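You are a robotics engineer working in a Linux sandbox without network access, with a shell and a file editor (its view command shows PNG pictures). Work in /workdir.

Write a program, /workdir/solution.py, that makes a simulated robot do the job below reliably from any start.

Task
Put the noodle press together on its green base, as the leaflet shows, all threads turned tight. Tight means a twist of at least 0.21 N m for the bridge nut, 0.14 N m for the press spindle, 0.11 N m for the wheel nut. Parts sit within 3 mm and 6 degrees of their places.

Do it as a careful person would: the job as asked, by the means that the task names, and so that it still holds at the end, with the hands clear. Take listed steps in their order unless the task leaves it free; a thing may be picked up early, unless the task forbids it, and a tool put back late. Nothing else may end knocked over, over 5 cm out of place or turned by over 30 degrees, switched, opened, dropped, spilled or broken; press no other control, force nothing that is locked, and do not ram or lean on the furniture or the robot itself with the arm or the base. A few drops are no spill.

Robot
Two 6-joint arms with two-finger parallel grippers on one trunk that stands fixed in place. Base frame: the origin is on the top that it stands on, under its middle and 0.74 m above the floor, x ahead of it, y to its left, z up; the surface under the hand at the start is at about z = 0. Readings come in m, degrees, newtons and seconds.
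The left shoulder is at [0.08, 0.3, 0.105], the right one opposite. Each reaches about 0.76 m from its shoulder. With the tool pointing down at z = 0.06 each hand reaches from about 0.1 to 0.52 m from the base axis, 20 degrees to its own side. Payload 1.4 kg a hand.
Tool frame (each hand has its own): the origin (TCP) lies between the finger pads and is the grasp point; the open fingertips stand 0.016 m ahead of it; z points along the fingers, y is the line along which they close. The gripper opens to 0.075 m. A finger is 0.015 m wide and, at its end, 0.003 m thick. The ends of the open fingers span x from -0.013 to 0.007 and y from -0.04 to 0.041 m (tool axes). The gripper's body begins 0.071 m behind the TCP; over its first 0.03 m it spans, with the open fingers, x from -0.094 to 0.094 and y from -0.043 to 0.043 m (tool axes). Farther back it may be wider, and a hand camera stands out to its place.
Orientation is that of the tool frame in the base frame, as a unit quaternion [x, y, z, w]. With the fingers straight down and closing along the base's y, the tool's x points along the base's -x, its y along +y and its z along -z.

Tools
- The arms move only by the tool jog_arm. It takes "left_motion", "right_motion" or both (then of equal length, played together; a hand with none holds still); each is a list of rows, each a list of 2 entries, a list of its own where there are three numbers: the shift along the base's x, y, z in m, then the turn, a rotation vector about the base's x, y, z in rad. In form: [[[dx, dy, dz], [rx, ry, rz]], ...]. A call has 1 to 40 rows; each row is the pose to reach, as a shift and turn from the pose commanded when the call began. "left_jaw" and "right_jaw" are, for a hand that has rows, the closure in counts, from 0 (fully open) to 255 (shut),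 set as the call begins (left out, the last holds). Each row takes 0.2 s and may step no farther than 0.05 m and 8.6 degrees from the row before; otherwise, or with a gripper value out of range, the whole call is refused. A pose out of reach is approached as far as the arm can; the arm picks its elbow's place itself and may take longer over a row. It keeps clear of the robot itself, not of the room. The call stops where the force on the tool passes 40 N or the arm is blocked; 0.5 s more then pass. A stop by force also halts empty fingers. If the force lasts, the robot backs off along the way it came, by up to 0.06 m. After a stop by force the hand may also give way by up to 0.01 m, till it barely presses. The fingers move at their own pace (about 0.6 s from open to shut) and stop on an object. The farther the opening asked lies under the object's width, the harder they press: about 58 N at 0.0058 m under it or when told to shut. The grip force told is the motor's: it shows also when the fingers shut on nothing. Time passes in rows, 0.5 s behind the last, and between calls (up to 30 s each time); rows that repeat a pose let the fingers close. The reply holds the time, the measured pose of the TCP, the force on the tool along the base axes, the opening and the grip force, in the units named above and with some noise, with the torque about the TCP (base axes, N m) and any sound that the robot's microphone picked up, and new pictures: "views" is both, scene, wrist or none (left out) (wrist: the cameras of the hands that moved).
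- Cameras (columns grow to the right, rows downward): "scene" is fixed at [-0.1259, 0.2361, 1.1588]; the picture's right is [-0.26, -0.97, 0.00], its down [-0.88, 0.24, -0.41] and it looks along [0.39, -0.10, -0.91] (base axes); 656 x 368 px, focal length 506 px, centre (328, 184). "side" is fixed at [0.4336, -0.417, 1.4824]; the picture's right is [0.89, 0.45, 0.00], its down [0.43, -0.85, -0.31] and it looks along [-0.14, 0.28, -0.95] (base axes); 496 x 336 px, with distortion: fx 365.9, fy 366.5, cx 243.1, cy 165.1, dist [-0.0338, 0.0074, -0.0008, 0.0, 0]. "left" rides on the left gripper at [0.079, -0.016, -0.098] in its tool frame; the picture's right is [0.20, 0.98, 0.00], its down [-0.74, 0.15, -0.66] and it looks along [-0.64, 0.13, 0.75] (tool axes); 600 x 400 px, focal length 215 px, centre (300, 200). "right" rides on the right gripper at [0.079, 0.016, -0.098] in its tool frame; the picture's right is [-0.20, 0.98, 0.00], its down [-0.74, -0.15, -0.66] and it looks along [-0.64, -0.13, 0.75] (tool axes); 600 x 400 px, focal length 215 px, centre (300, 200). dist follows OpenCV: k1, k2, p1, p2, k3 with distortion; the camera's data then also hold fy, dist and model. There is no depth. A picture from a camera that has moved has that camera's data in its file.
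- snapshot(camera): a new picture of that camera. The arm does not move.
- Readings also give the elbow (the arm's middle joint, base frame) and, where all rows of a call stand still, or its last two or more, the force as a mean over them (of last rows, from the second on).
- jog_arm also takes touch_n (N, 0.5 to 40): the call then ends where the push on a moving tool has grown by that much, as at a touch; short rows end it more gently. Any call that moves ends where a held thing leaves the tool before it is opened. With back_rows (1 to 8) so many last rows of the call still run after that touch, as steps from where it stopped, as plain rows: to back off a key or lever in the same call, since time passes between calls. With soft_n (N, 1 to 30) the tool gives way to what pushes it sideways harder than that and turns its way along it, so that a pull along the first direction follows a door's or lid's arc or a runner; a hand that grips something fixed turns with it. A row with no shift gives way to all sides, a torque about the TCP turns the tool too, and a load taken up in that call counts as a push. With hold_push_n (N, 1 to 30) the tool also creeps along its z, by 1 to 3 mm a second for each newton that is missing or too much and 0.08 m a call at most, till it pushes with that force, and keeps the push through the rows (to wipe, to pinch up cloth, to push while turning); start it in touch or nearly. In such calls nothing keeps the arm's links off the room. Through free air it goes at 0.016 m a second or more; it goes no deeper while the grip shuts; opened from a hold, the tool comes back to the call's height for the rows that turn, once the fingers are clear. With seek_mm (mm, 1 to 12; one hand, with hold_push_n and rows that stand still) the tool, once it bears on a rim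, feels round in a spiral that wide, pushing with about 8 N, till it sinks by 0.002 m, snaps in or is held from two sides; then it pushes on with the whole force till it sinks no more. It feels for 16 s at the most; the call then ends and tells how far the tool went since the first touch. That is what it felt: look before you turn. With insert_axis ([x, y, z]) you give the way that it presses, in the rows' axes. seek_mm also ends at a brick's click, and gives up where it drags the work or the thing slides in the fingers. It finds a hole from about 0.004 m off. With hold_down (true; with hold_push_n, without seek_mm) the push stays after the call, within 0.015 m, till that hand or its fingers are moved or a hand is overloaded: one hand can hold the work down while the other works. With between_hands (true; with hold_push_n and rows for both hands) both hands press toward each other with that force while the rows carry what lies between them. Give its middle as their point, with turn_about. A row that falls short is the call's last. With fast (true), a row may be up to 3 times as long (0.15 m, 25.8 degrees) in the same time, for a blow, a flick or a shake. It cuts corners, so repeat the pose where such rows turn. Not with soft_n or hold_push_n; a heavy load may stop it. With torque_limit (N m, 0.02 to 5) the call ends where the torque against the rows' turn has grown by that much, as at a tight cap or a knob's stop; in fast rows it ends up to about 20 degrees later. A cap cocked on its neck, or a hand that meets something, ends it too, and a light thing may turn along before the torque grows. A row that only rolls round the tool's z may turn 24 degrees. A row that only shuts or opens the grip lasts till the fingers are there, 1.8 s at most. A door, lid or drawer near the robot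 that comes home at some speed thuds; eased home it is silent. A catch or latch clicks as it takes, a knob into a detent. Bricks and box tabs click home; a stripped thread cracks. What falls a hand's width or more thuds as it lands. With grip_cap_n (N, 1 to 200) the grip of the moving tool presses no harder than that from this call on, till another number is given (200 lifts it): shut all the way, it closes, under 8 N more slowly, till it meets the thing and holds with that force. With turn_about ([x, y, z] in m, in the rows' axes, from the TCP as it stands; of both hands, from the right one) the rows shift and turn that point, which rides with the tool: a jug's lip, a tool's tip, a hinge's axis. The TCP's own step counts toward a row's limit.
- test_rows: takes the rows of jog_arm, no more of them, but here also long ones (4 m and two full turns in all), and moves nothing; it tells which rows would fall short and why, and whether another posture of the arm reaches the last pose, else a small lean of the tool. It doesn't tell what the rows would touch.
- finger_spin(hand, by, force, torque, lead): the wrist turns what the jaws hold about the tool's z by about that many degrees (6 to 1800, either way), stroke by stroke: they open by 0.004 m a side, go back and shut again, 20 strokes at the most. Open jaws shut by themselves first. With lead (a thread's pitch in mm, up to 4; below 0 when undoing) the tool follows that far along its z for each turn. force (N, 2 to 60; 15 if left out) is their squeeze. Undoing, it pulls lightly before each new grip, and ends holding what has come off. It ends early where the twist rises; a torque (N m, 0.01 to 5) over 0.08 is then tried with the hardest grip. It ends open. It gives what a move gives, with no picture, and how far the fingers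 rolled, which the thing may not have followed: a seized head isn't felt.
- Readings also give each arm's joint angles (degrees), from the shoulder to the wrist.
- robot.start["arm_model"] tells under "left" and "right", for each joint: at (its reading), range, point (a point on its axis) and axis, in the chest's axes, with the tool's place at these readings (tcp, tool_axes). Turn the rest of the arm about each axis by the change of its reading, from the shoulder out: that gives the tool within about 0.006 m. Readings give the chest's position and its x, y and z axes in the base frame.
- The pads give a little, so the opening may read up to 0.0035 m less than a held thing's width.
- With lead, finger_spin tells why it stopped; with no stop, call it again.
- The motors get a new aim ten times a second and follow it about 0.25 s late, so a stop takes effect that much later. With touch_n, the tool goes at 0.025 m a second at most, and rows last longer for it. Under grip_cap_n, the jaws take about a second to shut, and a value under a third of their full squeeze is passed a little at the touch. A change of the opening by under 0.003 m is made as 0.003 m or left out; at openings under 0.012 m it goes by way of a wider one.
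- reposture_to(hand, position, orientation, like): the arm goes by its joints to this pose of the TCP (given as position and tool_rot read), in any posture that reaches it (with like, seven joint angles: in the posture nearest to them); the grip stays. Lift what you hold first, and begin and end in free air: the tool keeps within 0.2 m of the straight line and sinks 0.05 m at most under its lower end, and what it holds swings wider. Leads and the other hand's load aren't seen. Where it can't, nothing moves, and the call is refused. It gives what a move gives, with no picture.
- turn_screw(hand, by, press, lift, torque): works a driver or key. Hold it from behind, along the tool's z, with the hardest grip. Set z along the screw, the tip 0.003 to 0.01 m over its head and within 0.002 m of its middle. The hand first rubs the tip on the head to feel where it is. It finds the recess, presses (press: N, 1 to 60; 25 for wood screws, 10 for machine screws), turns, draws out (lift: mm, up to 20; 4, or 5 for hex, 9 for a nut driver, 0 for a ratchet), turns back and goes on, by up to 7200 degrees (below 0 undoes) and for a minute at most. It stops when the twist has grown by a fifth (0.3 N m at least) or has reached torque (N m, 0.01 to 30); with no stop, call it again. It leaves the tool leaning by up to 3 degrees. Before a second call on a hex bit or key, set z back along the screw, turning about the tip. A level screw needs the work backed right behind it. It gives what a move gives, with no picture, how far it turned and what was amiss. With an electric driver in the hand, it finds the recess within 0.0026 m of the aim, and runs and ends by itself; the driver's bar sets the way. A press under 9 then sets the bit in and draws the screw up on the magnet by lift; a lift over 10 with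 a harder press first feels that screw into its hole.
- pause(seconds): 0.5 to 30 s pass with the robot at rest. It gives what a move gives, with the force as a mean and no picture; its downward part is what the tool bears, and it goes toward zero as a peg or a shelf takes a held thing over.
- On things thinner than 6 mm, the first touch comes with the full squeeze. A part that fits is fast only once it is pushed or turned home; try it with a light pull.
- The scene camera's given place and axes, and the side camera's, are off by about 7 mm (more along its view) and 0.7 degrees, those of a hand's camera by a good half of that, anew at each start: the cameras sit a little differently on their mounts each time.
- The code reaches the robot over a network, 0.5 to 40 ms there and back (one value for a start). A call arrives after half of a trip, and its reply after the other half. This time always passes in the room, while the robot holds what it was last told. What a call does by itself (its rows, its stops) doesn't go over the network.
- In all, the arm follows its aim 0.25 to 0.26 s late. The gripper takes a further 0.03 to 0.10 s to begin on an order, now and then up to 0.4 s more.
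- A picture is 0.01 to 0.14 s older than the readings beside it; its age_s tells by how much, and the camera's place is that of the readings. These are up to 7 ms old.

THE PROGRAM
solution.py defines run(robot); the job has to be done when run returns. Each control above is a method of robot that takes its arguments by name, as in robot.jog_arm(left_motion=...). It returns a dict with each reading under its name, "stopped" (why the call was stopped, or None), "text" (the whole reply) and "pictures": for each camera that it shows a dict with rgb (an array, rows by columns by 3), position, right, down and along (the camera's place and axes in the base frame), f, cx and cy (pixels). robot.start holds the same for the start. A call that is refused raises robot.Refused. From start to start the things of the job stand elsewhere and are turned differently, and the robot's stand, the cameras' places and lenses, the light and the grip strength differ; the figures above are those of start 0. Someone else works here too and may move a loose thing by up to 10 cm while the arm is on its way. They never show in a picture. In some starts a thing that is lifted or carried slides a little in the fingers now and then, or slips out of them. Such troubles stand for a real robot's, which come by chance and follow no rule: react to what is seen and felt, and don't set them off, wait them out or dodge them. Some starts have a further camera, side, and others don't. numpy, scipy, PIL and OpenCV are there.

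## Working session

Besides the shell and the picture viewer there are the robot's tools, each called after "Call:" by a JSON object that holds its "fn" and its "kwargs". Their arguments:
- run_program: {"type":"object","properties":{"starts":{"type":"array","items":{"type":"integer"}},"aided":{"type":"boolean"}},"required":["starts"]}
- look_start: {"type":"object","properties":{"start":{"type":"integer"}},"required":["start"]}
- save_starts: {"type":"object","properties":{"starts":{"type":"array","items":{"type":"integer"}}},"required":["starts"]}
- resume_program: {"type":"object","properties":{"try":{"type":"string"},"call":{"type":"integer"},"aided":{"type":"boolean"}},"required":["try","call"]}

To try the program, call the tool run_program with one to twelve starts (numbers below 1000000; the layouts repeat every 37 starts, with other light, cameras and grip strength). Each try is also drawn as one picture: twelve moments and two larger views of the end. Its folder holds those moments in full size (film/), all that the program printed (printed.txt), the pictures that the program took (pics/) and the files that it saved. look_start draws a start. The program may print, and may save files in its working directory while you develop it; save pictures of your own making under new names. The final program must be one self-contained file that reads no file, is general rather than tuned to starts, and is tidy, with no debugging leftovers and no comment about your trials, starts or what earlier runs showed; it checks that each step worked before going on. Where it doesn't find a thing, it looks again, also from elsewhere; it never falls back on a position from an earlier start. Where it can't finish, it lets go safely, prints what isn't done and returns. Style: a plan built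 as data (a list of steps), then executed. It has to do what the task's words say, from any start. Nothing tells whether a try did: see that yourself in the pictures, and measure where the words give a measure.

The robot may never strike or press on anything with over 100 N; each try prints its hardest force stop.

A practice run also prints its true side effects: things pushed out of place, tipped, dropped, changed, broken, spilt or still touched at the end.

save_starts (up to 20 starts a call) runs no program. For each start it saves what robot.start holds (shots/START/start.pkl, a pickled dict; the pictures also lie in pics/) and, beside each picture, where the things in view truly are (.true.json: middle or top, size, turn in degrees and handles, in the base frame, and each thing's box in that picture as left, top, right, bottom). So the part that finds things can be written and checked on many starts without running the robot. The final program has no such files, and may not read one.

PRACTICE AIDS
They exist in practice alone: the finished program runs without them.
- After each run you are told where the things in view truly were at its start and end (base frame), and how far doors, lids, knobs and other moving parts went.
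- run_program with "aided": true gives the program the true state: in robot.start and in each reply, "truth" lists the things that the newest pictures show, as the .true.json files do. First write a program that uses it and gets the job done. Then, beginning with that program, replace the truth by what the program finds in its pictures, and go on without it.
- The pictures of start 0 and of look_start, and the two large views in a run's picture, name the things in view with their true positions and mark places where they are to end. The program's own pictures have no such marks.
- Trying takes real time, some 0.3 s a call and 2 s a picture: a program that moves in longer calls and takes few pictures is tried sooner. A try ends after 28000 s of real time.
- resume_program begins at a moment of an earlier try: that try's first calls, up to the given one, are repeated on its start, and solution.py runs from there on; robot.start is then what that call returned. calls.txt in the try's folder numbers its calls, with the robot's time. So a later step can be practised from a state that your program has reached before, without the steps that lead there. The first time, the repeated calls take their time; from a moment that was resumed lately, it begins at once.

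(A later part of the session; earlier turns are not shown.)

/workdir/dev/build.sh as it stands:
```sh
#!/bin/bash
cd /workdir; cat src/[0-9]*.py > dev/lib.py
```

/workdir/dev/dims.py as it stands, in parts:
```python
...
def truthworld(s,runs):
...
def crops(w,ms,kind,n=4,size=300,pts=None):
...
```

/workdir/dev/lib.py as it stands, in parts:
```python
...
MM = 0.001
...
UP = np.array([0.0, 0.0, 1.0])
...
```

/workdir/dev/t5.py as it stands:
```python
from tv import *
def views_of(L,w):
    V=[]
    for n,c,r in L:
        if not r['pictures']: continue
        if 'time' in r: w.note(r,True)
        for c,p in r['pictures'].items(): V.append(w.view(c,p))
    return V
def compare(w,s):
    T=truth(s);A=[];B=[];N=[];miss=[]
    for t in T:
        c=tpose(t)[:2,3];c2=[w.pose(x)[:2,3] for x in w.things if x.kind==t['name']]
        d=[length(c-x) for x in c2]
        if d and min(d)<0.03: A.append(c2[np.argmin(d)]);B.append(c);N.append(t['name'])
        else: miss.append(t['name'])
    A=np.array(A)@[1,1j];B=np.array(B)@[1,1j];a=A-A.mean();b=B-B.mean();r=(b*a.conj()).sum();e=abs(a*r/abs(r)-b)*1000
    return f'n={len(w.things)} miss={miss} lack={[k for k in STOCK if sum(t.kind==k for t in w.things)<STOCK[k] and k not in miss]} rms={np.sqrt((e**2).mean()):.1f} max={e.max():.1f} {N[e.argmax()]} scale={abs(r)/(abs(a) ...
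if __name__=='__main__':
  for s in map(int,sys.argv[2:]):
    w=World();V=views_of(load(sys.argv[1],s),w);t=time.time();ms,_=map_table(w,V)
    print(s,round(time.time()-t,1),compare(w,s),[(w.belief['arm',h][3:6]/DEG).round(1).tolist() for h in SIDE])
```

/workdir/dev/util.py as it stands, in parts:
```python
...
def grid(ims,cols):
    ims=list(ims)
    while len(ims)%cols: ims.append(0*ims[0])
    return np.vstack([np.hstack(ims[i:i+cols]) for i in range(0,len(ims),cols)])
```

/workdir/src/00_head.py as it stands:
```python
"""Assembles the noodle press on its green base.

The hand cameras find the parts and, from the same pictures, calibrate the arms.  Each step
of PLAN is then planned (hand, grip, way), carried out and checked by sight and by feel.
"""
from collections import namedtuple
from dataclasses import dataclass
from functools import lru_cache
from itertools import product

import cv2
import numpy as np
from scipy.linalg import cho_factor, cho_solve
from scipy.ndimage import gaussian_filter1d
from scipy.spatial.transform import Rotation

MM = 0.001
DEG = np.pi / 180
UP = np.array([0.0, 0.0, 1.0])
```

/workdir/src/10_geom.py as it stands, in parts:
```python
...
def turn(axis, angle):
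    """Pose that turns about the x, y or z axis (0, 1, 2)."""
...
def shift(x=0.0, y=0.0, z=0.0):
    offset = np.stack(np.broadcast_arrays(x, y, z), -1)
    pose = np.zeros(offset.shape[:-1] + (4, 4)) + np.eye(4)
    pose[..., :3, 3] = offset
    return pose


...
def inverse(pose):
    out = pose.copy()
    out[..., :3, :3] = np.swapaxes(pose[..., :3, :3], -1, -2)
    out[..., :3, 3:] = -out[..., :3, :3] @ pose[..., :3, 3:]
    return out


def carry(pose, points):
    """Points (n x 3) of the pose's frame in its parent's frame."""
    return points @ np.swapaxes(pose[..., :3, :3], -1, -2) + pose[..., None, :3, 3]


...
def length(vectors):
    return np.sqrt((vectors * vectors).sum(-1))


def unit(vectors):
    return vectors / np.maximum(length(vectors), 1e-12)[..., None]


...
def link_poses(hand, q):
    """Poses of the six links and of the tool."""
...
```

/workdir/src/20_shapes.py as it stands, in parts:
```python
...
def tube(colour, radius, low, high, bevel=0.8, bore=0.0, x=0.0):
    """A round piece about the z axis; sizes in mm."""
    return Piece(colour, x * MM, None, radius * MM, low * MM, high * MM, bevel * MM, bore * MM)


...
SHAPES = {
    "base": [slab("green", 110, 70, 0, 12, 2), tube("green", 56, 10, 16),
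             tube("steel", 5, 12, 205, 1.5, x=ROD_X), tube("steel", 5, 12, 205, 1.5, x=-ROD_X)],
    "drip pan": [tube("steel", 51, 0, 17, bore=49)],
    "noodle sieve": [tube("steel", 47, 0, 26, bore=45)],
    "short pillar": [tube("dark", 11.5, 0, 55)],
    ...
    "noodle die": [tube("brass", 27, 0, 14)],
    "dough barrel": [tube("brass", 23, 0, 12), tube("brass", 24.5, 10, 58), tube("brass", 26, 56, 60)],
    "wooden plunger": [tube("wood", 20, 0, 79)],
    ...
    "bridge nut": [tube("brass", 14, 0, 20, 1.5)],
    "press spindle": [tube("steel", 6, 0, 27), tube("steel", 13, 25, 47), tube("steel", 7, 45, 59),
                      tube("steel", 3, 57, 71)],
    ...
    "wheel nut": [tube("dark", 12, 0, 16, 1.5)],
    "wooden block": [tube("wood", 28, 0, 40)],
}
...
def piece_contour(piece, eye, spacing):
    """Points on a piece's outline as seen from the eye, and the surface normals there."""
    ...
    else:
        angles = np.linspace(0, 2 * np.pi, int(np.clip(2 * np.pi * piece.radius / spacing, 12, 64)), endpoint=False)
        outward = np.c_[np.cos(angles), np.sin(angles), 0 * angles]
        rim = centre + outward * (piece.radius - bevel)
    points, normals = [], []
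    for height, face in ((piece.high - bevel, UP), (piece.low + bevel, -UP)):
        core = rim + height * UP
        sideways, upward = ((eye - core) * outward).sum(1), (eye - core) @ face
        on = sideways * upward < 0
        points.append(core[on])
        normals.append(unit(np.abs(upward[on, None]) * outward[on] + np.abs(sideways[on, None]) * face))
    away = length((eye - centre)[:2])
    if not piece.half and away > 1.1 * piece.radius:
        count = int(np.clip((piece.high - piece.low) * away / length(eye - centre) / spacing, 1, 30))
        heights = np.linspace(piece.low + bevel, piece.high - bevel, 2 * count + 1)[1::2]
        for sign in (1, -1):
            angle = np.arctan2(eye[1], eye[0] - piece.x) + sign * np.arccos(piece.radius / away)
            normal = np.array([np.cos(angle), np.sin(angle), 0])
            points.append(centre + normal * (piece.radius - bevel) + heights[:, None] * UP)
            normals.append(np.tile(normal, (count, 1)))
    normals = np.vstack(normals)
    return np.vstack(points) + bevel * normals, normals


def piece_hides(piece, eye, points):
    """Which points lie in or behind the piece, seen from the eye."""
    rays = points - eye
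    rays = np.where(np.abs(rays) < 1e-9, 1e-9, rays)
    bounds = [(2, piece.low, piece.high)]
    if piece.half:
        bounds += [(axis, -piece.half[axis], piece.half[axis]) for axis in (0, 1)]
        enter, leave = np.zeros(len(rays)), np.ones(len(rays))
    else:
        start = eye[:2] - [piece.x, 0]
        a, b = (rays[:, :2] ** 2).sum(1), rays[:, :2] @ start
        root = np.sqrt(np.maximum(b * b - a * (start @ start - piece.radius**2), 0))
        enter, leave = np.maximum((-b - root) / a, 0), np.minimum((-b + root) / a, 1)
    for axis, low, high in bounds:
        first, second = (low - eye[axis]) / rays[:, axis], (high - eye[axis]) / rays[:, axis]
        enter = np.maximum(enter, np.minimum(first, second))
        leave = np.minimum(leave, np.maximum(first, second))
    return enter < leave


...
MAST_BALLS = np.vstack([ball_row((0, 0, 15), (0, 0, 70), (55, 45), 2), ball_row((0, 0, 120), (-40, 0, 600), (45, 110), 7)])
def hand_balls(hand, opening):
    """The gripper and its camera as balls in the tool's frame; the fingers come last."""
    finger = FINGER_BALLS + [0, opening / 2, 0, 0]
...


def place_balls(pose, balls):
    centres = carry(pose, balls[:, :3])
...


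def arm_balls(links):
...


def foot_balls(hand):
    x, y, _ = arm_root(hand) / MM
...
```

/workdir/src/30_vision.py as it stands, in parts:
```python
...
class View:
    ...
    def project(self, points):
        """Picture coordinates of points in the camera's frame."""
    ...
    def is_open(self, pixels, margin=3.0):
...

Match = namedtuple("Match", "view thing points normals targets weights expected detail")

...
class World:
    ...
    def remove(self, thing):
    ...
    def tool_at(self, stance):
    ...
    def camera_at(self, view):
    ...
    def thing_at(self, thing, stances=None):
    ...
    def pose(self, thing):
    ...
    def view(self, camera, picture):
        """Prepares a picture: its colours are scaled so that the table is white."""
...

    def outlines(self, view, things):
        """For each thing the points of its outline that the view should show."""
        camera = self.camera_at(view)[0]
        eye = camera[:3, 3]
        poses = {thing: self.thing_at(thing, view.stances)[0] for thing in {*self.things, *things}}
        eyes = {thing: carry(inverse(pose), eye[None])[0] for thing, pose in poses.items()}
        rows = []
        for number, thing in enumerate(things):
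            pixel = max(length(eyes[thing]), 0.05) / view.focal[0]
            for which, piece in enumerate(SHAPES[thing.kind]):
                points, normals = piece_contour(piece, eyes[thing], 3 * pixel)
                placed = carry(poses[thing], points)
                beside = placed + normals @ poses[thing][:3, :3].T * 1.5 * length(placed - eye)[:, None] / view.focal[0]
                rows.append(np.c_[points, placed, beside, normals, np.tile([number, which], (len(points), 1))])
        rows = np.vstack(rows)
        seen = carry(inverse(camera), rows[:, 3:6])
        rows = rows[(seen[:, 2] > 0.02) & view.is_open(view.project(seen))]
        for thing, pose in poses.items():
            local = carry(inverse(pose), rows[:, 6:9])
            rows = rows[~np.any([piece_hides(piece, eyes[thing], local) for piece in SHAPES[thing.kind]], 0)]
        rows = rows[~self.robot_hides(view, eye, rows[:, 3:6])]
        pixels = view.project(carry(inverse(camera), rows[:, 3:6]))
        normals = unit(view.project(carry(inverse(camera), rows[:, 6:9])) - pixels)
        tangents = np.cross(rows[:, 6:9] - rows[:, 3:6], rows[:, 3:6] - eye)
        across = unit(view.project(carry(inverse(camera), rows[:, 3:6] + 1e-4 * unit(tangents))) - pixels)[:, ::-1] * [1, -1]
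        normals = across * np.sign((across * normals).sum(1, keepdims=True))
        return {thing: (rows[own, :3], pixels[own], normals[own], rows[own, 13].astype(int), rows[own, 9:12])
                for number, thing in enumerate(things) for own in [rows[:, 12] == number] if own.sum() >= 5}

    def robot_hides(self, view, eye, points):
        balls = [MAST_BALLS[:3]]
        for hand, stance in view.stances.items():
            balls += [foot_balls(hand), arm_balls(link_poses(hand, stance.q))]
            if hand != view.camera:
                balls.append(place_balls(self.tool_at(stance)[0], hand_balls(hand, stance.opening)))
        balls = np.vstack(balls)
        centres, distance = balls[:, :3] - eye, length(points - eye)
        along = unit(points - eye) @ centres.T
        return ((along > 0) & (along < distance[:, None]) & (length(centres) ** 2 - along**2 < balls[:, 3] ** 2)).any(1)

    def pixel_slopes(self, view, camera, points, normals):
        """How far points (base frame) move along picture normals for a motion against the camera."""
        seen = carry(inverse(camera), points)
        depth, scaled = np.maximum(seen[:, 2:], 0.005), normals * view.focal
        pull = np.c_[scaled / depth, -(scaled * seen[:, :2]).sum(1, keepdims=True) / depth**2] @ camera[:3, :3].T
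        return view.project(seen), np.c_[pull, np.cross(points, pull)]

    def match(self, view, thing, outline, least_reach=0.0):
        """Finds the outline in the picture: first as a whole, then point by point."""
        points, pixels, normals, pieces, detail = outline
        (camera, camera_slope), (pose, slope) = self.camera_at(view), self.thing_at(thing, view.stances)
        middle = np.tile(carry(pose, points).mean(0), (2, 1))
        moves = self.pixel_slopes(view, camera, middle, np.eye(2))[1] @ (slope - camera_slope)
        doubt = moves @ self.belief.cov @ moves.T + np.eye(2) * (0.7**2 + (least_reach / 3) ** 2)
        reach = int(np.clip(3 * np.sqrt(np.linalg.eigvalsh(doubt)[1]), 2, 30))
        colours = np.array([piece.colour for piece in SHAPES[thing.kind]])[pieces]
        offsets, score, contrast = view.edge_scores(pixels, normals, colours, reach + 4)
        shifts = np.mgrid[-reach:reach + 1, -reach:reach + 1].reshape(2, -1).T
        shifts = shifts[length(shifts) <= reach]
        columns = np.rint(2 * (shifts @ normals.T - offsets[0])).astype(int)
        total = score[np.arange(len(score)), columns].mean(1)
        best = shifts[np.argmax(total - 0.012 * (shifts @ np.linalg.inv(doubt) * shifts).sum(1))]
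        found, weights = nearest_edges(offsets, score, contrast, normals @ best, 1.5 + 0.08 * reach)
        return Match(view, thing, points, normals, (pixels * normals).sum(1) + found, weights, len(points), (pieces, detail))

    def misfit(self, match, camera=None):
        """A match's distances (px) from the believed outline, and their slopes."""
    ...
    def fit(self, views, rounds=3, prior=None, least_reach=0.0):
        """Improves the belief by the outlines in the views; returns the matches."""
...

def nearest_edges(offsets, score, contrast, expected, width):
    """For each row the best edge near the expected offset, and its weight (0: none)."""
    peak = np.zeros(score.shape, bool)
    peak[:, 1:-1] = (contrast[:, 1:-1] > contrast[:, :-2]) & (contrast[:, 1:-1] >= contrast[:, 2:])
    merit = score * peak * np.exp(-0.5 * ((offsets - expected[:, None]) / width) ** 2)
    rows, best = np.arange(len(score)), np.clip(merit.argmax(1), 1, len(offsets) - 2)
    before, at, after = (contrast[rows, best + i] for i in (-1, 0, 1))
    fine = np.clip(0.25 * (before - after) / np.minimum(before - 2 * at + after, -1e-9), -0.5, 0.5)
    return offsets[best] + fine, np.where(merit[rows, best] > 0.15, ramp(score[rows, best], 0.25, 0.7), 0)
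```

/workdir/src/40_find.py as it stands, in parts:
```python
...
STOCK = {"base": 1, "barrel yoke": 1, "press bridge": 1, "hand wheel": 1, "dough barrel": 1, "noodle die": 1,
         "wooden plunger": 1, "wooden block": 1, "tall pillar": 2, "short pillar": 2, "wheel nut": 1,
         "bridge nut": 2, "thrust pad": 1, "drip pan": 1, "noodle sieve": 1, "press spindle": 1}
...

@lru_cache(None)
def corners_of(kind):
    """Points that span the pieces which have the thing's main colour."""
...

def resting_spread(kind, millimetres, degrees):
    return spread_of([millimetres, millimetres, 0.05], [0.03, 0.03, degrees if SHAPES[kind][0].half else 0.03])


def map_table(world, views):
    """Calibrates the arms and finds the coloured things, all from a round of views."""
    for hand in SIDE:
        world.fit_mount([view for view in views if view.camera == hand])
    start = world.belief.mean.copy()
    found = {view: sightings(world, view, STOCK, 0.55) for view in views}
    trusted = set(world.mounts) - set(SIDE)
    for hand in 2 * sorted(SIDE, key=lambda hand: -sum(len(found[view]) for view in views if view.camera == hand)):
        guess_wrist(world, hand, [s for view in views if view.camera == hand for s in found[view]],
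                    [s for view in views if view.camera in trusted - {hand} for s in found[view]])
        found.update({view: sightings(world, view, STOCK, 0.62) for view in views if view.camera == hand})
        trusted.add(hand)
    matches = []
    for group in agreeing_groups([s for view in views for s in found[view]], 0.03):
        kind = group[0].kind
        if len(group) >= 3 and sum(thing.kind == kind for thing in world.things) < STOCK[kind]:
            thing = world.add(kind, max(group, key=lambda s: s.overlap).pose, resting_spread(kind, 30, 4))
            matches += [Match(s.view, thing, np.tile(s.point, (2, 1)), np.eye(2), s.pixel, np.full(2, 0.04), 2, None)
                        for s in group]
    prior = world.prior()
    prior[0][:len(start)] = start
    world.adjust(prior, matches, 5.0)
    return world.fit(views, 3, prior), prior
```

View /workdir/v/a.jpg

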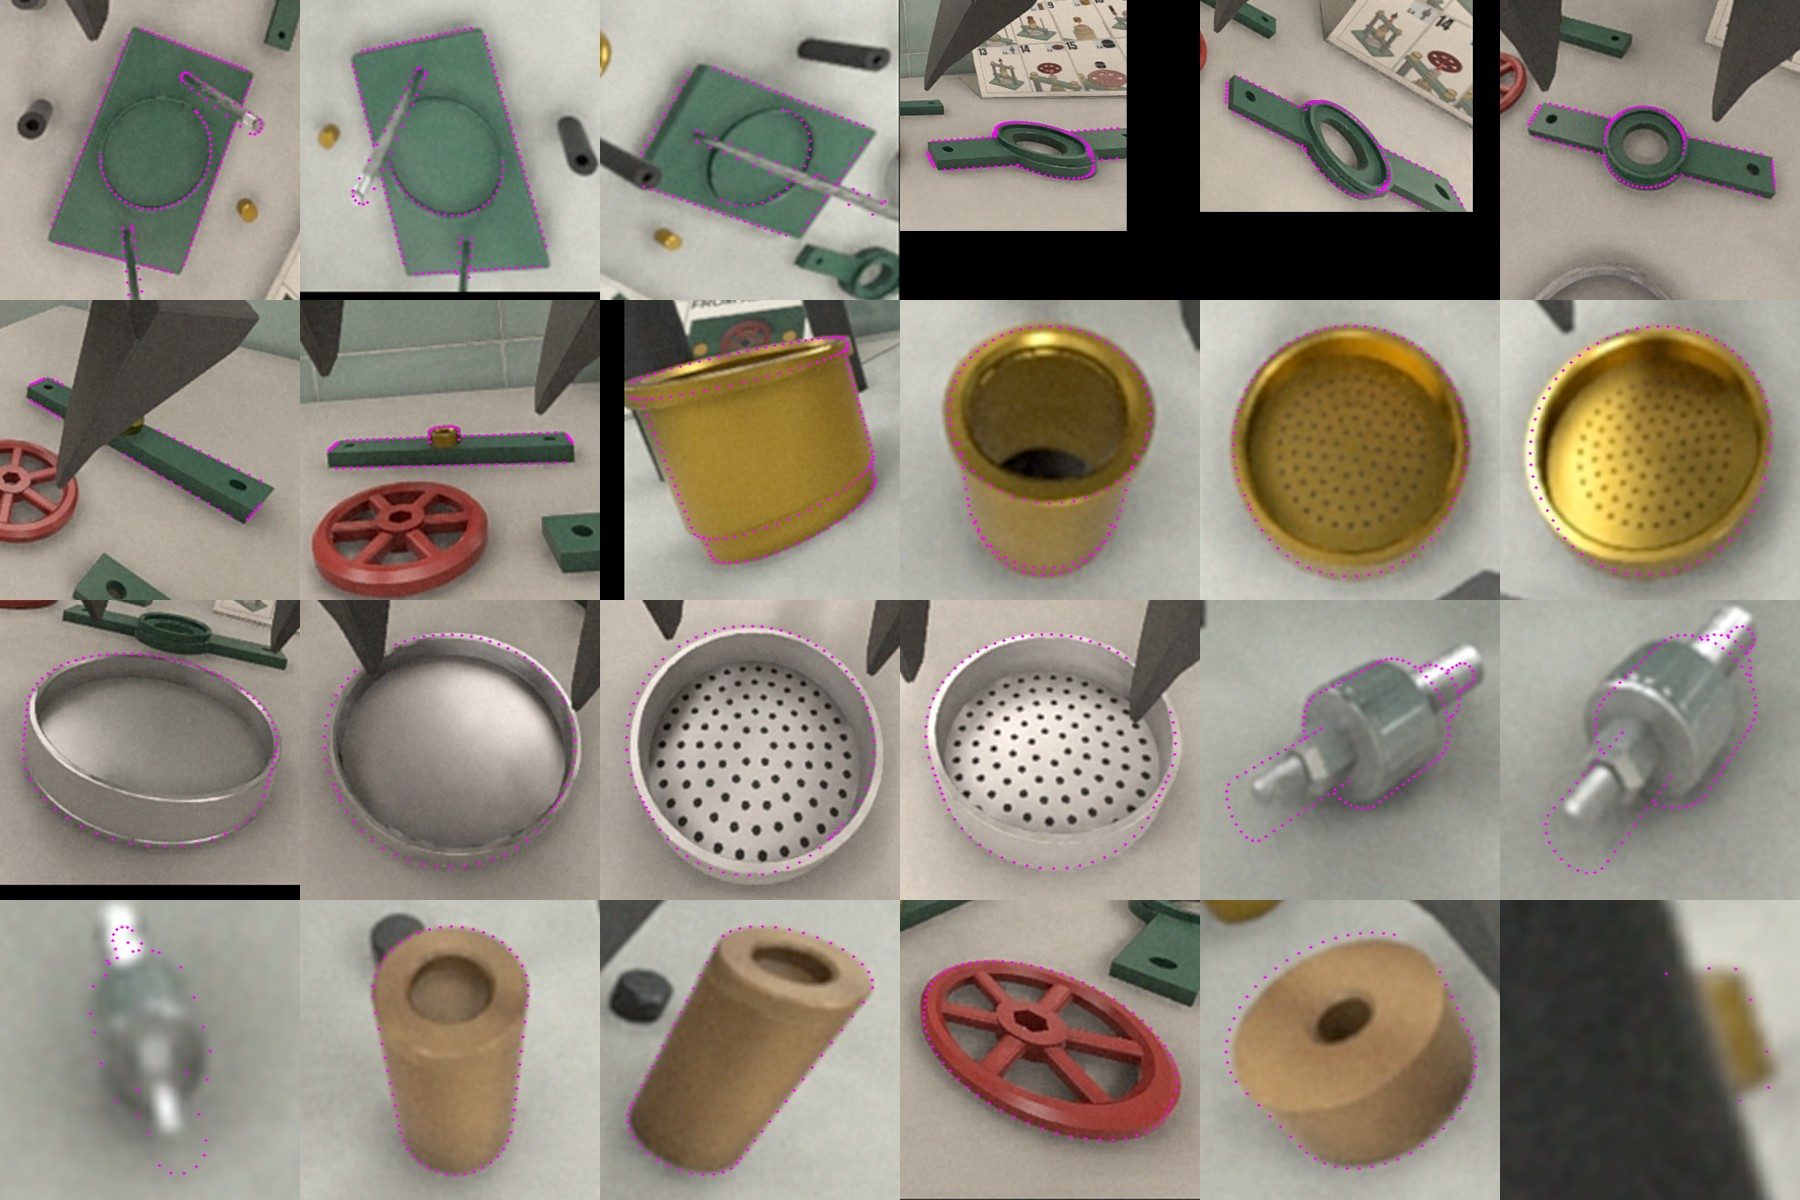

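```bash
cd /workdir; python - <<'EOF'
p='src/20_shapes.py';s=open(p).read()
s=s.replace('''        on = sideways * upward < 0
        points.append(core[on])
        normals.append(unit(np.abs(upward[on, None]) * outward[on] + np.abs(sideways[on, None]) * face))
''','''        on = sideways * upward < 0
        points.append(core[on])
        normals.append(unit(np.abs(upward[on, None]) * outward[on] + np.abs(sideways[on, None]) * face))
    if piece.colour == "steel" and piece.bore and eye[2] > piece.high:
        lip = (piece.high - bevel) * UP
        points += [rim[sideways > 0] + lip, outward * (piece.bore + bevel) + lip]
        normals += [unit(outward[sideways > 0] + 0.5 * UP), unit(0.5 * UP - outward)]
''')
s=s.replace('''def piece_hides(piece, eye, points):
    """Which points lie in or behind the piece, seen from the eye."""''','''def piece_entry(piece, eye, points):
    """Where rays from the eye (0) through the points (1) enter the piece; inf where they miss."""''')
s=s.replace("np.zeros(len(rays)), np.ones(len(rays))","np.zeros(len(rays)), np.full(len(rays), np.inf)")
s=s.replace("np.minimum((-b + root) / a, 1)","(-b + root) / a")
s=s.replace("    return enter < leave\n",'''    return np.where(enter < leave, enter, np.inf)


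@lru_cache(None)
def bounding_ball(kind):
    top = max(piece.high for piece in SHAPES[kind])
    wide = max(np.hypot(*piece.half) if piece.half else abs(piece.x) + piece.radius for piece in SHAPES[kind])
    return UP * top / 2, np.hypot(wide, top / 2)
''')
s=s.replace('''[tube("brass", 23, 0, 12), tube("brass", 24.5, 10, 58), tube("brass", 26, 56, 60)]''','''[tube("brass", 23, 0, 12), tube("brass", 24, 10, 58), tube("brass", 26, 56, 60)]''')
s=s.replace('tube("wood", 28, 0, 40)','tube("wood", 28, 0, 30)').replace('12, 205, 1.5','12, 203, 1.5')
s=s.replace('tube("steel", 51, 0, 17, bore=49)','tube("steel", 51, 0, 17, bore=48.5)').replace('tube("steel", 47, 0, 26, bore=45)','tube("steel", 47, 0, 26, bore=44)')
s=s.replace('''tube("steel", 6, 0, 27), tube("steel", 13, 25, 47), tube("steel", 7, 45, 59)''','''tube("steel", 6, 0, 30), tube("steel", 13, 28, 48), tube("steel", 6.5, 46, 59)''')
open(p,'w').write(s)
p='src/30_vision.py';s=open(p).read()
a=s.index('    def outlines(');b=s.index('    def robot_hides')
s=s[:a]+'''    def outlines(self, view, things):
        """For each thing the part of its outline that the view should show."""
        camera = self.camera_at(view)[0]
        eye, seen = camera[:3, 3], inverse(camera)
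        poses = {thing: self.thing_at(thing, view.stances)[0] for thing in dict.fromkeys([*self.things, *things])}
        eyes = {thing: carry(inverse(pose), eye[None])[0] for thing, pose in poses.items()}
        ways = np.array([carry(pose, bounding_ball(thing.kind)[0][None])[0] - eye for thing, pose in poses.items()])
        spans = np.array([bounding_ball(thing.kind)[1] for thing in poses]) / length(ways)
        spans = np.where(spans < 1, np.arcsin(np.minimum(spans, 1)), np.pi)
        crossing = dict(zip(poses, np.arccos(np.clip(unit(ways) @ unit(ways).T, -1, 1)) < spans + spans[:, None]))
        robot, outlines = self.robot_balls(view), {}
        for thing in things:
            pieces = SHAPES[thing.kind]
            pixel = max(length(eyes[thing] - 2 * bounding_ball(thing.kind)[0]), 0.05) / view.focal[0]
            contours = [piece_contour(piece, eyes[thing], 3 * pixel) for piece in pieces]
            points, facing = (np.vstack(values) for values in zip(*contours))
            which = np.repeat(np.arange(len(pieces)), [len(contour[0]) for contour in contours])
            colours = np.array([piece.colour for piece in pieces])[which]
            placed = carry(poses[thing], points)
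            beside = placed + facing @ poses[thing][:3, :3].T * 1.5 * length(placed - eye)[:, None] / view.focal[0]
            pixels = view.project(carry(seen, placed))
            shown = (carry(seen, placed)[:, 2] > 0.02) & view.is_open(pixels) & ~balls_hide(robot, eye, placed)
            for other in compress(poses, crossing[thing] & shown.any()):
                local = carry(inverse(poses[other]), beside)
                for piece in SHAPES[other.kind]:
                    alike = (colours == piece.colour) & (colours != "steel")
                    shown &= piece_entry(piece, eyes[other], local) >= np.where(alike, np.inf, 1)
            if shown.sum() >= 5:
                along = view.project(carry(seen, placed + 1e-4 * unit(np.cross(beside - placed, placed - eye)))) - pixels
                normals = unit(along)[:, ::-1] * [-1, 1]
                outlines[thing] = Outline(*(values[shown] for values in (points, pixels, normals, colours, which, facing)))
        return outlines

    def robot_balls(self, view):
        balls = [MAST_BALLS[:3]]
        for hand, stance in view.stances.items():
            balls += [foot_balls(hand), arm_balls(link_poses(hand, stance.q))]
            if hand != view.camera:
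                balls.append(place_balls(self.tool_at(stance)[0], hand_balls(hand, stance.opening)))
        return np.vstack(balls)

'''+s[s.index('    def pixel_slopes'):]
s=s.replace('''def nearest_edges(''','''def balls_hide(balls, eye, points):
    centres = balls[:, :3] - eye
    along = unit(points - eye) @ centres.T
    return ((along > 0) & (along < length(points - eye)[:, None])
            & (length(centres) ** 2 - along**2 < balls[:, 3] ** 2)).any(1)


def nearest_edges(''')
s=s.replace('Match = namedtuple','Outline = namedtuple("Outline", "points pixels normals colours pieces facing")\nMatch = namedtuple')
s=s.replace("points, pixels, normals, pieces, detail = outline","points, pixels, normals, colours, pieces, detail = outline")
s=s.replace("        colours = np.array([piece.colour for piece in SHAPES[thing.kind]])[pieces]\n","")
open(p,'w').write(s)
p='src/40_find.py';s=open(p).read()
s=s.replace('''        if len(group) >= 3 and sum(thing.kind == kind for thing in world.things) < STOCK[kind]:
''','''        if len(group) >= 3 and missing(world, kind) and has_room(world, kind, group[0].pose):
''')
s=s.replace('''def resting_spread''','''def missing(world, kind):
    return sum(thing.kind == kind for thing in world.things) < STOCK[kind]


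def has_room(world, kind, pose):
    middle = carry(pose, corners_of(kind).mean(0, keepdims=True))
    return all(piece_distance(piece, carry(inverse(world.pose(thing)), middle)) > 0.008
               for thing in world.things for piece in SHAPES[thing.kind])


def resting_spread''')
open(p,'w').write(s)
p='src/20_shapes.py';s=open(p).read()
s=s.replace('''@lru_cache(None)
def bounding_ball''','''def piece_distance(piece, points):
    """Signed distance of points from a piece."""
    if piece.half:
        gaps = [np.abs(points[..., axis]) - piece.half[axis] for axis in (0, 1)]
    else:
        out = np.hypot(points[..., 0] - piece.x, points[..., 1])
        gaps = [np.maximum(out - piece.radius, piece.bore - out) if piece.bore else out - piece.radius]
    gaps = np.stack(gaps + [np.maximum(points[..., 2] - piece.high, piece.low - points[..., 2])])
    return np.sqrt((np.maximum(gaps, 0) ** 2).sum(0)) + np.minimum(gaps.max(0), 0)


@lru_cache(None)
def bounding_ball''')
open(p,'w').write(s)
EOF
cd dev; cat > dims2.py <<'EOF'
from dims import *
def regress(Ws,kinds=None,damp=1.0,rep=True):
    R={}
    for w,V,ms,pr in Ws:
        for m in ms:
            if (m.weights>0).mean()<0.5: continue
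            miss,pull,_=w.misfit(m);P=w.thing_at(m.thing,m.view.stances)[0];ids,N=m.detail
            k=(pull[:,:3]*(N@P[:3,:3].T)).sum(1)*MM
            for i in set(ids):
                o=(ids==i)&(m.weights>0);pc=SHAPES[m.thing.kind][i];n=N[o];p=m.points[o];pl=pull[o,:3]@P[:3,:3]*MM
                out=unit(n*[1,1,0]);inner=((p-[pc.x,0,0])*out).sum(1)<0;topm=p[:,2]>(pc.low+pc.high)/2
                A=np.c_[(pl*out).sum(1)*(abs(out[:,0]) if pc.half else ~inner),(pl*out).sum(1)*(abs(out[:,1]) if pc.half else -1.*inner),pl[:,2]*~topm,pl[:,2]*topm,k[o]*(1-length(n[:,:2])-abs(n[:,2])),pl[:,0]*(pc.x!=0)]
                if pc.low==0: A[:,2]=0
                R.setdefault((m.thing.kind,i),[]).append((A,-miss[o],m.weights[o]/(1+(miss[o]/1.0)**2)*min(1,20/max(o.sum(),1))))
    for (k,i),r in sorted(R.items()):
        if kinds and k not in kinds: continue
        A,y,wt=(np.concatenate(x) for x in zip(*r));H=A.T@(A*wt[:,None])/0.4**2+np.eye(6)*[1,1,1,1,20,1];d=np.linalg.solve(H,A.T@(wt*y)/0.4**2)*MM*damp;sd=np.sqrt(np.diag(np.linalg.inv(H)))
        pc=SHAPES[k][i];pc=pc._replace(low=pc.low+d[2],high=pc.high+d[3],bevel=max(pc.bevel+d[4],2e-4),x=pc.x+d[5])
        pc=pc._replace(half=(pc.half[0]+d[0],pc.half[1]+d[1])) if pc.half else pc._replace(radius=pc.radius+d[0],bore=pc.bore+d[1])
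        SHAPES[k][i]=pc
        if rep: print(k,i,'r',np.round(np.array(pc.half or (pc.radius,pc.bore))/MM,2),'z %.1f %.1f bev %.1f x %.2f'%(pc.low/MM,pc.high/MM,pc.bevel/MM,pc.x/MM),'sd',sd[[0,2,3]].round(2),'n',len(y),'mad %.2f'%np.median(abs(y)))
if __name__=='__main__':
    Ws=[truthworld(0,['006','005'])]+[truthworld(s,['006']) for s in (3,4,5,9,10)]
    for it in range(7):
        W2=[]
        for j,(w,V,ms,pr) in enumerate(Ws):
            if it==0:
                for t in list(w.things):
                    if t.kind=='press spindle':
                        if j: w.things.remove(t)
                        else: t.anchor=t.anchor@shift(z=0.071)@turn(0,np.pi)
            W2.append((w,V,w.fit(V,2,pr),pr))
        Ws=W2;regress(Ws,rep=it==6,damp=1.3)
    w,V,ms,pr=Ws[0];ms=w.fit(V,1,pr);ims=[]
    for k,n in [('base',1),('barrel yoke',2),('dough barrel',2),('drip pan',2),('noodle sieve',2),('press spindle',2),('wooden block',1)]: ims+=crops(w,ms,k,n)
    cv2.imwrite('../v/a.jpg',grid(ims,6),[1,90])
EOF
bash build.sh; export OMP_NUM_THREADS=1; time python dims2.py
```

```text
Traceback (most recent call last):
  File "/workdir/dev/dims2.py", line 23, in <module>
    Ws=[truthworld(0,['006','005'])]+[truthworld(s,['006']) for s in (3,4,5,9,10)]
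        ~~~~~~~~~~^^^^^^^^^^^^^^^^^
  File "/workdir/dev/dims.py", line 3, in truthworld
    w=World();V=views_of(load(runs[0],s),w);ms,prior=map_table(w,V)
                                                     ~~~~~~~~~^^^^^
  File "/workdir/dev/lib.py", line 940, in map_table
    return world.fit(views, 3, prior), prior
           ~~~~~~~~~^^^^^^^^^^^^^^^^^
  File "/workdir/dev/lib.py", line 751, in fit
    for view in views for thing, outline in self.outlines(view, self.things).items()]
                                            ~~~~~~~~~~~~~^^^^^^^^^^^^^^^^^^^
  File "/workdir/dev/lib.py", line 669, in outlines
    for other in compress(poses, crossing[thing] & shown.any()):
                 ^^^^^^^^
NameError: name 'compress' is not defined. Did you mean: 'complex'?

real	0m3.768s
user	0m3.574s
sys	0m0.180s
```

View /workdir/v/a.jpg

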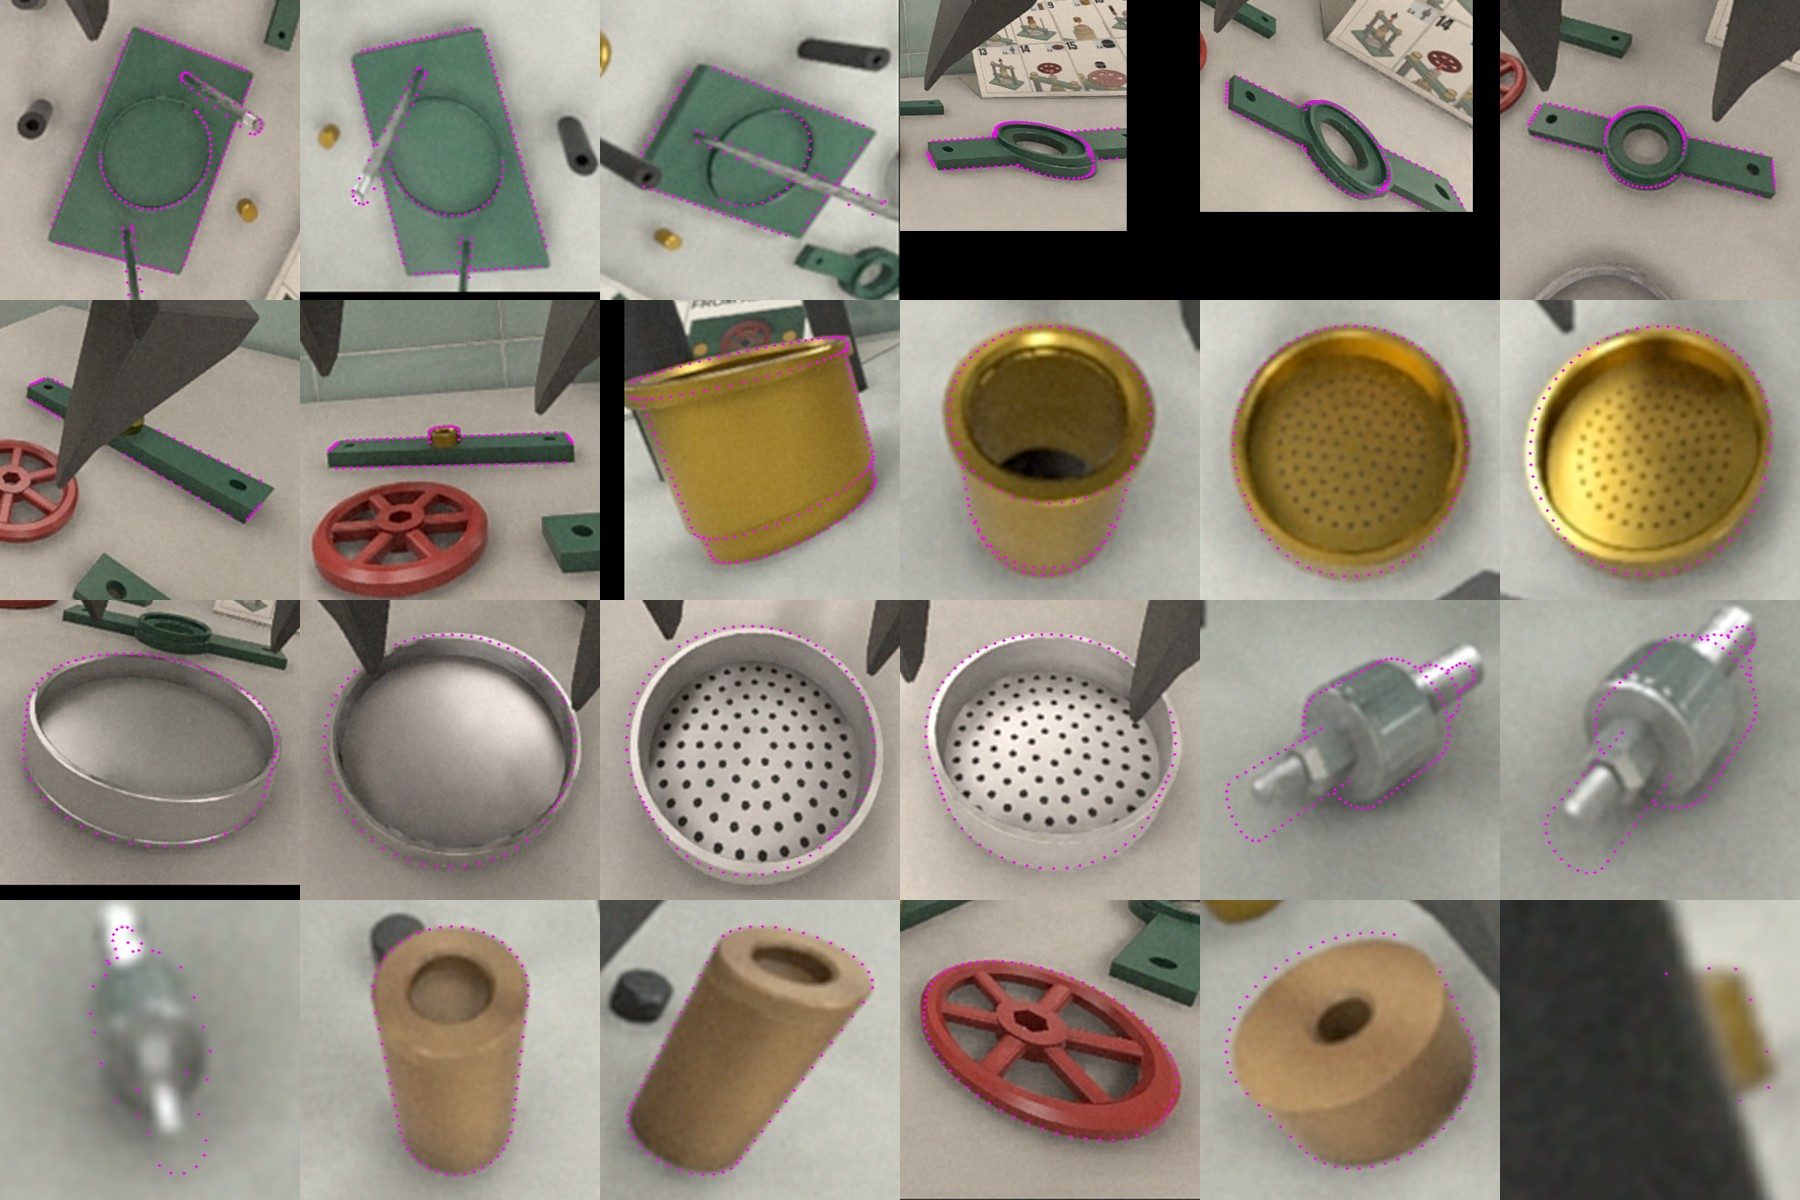

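```bash
cd /workdir; sed -i 's/from itertools import product/from itertools import compress, product/' src/00_head.py; cd dev; bash build.sh; export OMP_NUM_THREADS=1; time python dims2.py
```

```text
barrel yoke 0 r [96.69 14.88] z 0.0 9.2 bev 0.3 x 0.00 sd [0.05 1.   0.06] n 1926 mad 0.12
barrel yoke 1 r [34.32 21.  ] z 0.0 12.6 bev 0.5 x 0.00 sd [0.04 1.   0.07] n 1329 mad 0.28
barrel yoke 2 r [34.49  0.  ] z -1.7 14.3 bev 3.5 x 0.00 sd [0.04 0.11 0.1 ] n 1332 mad 0.27
base 0 r [109.89  69.93] z 0.0 18.9 bev 8.3 x 0.00 sd [0.04 1.   0.09] n 3046 mad 0.12
base 2 r [3.87 0.  ] z 12.8 202.9 bev 0.2 x 81.76 sd [0.02 1.   0.05] n 1559 mad 0.36
base 3 r [3.82 0.  ] z 13.8 207.7 bev 0.5 x -81.93 sd [0.02 1.   0.15] n 1525 mad 0.32
bridge nut 0 r [13.81  0.  ] z 0.0 18.2 bev 0.6 x 0.00 sd [0.03 1.   0.06] n 1401 mad 0.16
dough barrel 0 r [24.46  0.  ] z 0.0 41.8 bev 2.1 x 0.00 sd [0.04 1.   0.5 ] n 682 mad 0.22
dough barrel 1 r [25.48  0.  ] z 12.7 59.8 bev 0.2 x 0.00 sd [0.03 0.2  0.08] n 862 mad 0.58
dough barrel 2 r [27.15  0.  ] z 52.6 59.7 bev 1.2 x 0.00 sd [0.03 0.15 0.07] n 791 mad 0.20
drip pan 0 r [50.56 50.26] z 0.0 14.0 bev 0.2 x 0.00 sd [0.05 1.   0.06] n 3967 mad 0.53
hand wheel 0 r [45.56 36.  ] z 0.0 10.9 bev 3.6 x 0.00 sd [0.04 1.   0.06] n 2212 mad 0.15
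noodle die 0 r [26.9  0. ] z 0.0 11.3 bev 0.5 x 0.00 sd [0.04 1.   0.1 ] n 848 mad 0.41
noodle sieve 0 r [47.37 44.62] z 0.0 24.5 bev 0.2 x 0.00 sd [0.04 1.   0.07] n 3138 mad 0.47
press bridge 0 r [96.63 14.73] z 0.0 13.4 bev 0.5 x 0.00 sd [0.07 1.   0.06] n 2236 mad 0.11
press bridge 1 r [13.03  0.  ] z 14.6 23.7 bev 0.4 x 0.00 sd [0.06 0.26 0.11] n 530 mad 0.27
press spindle 0 r [4.84 0.  ] z 0.0 30.3 bev 0.7 x 0.00 sd [0.06 1.   1.  ] n 131 mad 0.53
press spindle 1 r [12.87  0.  ] z 30.8 49.4 bev 1.3 x 0.00 sd [0.06 0.19 0.2 ] n 274 mad 0.29
press spindle 2 r [3.97 0.  ] z 46.2 59.4 bev 1.2 x 0.00 sd [0.09 1.   0.25] n 108 mad 0.70
press spindle 3 r [2.36 0.  ] z 58.1 69.4 bev 3.0 x 0.00 sd [0.06 0.28 0.15] n 197 mad 0.39
short pillar 0 r [11.44  0.  ] z 0.0 53.9 bev 0.2 x 0.00 sd [0.02 1.   0.07] n 1621 mad 0.19
tall pillar 0 r [11.45  0.  ] z 0.0 98.9 bev 0.2 x 0.00 sd [0.01 1.   0.06] n 3046 mad 0.20
thrust pad 0 r [9.48 0.  ] z 0.0 17.1 bev 1.7 x 0.00 sd [0.04 1.   0.1 ] n 512 mad 0.14
wheel nut 0 r [11.69  0.  ] z 0.0 14.4 bev 1.1 x 0.00 sd [0.04 1.   0.09] n 641 mad 0.17
wooden block 0 r [27.63  0.  ] z 0.0 35.1 bev 0.2 x 0.00 sd [0.04 1.   0.08] n 1465 mad 0.13
wooden plunger 0 r [20.  0.] z 0.0 78.7 bev 1.8 x 0.00 sd [0.02 1.   0.08] n 1522 mad 0.15
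real	1m37.082s
user	1m35.859s
sys	0m1.331s
```

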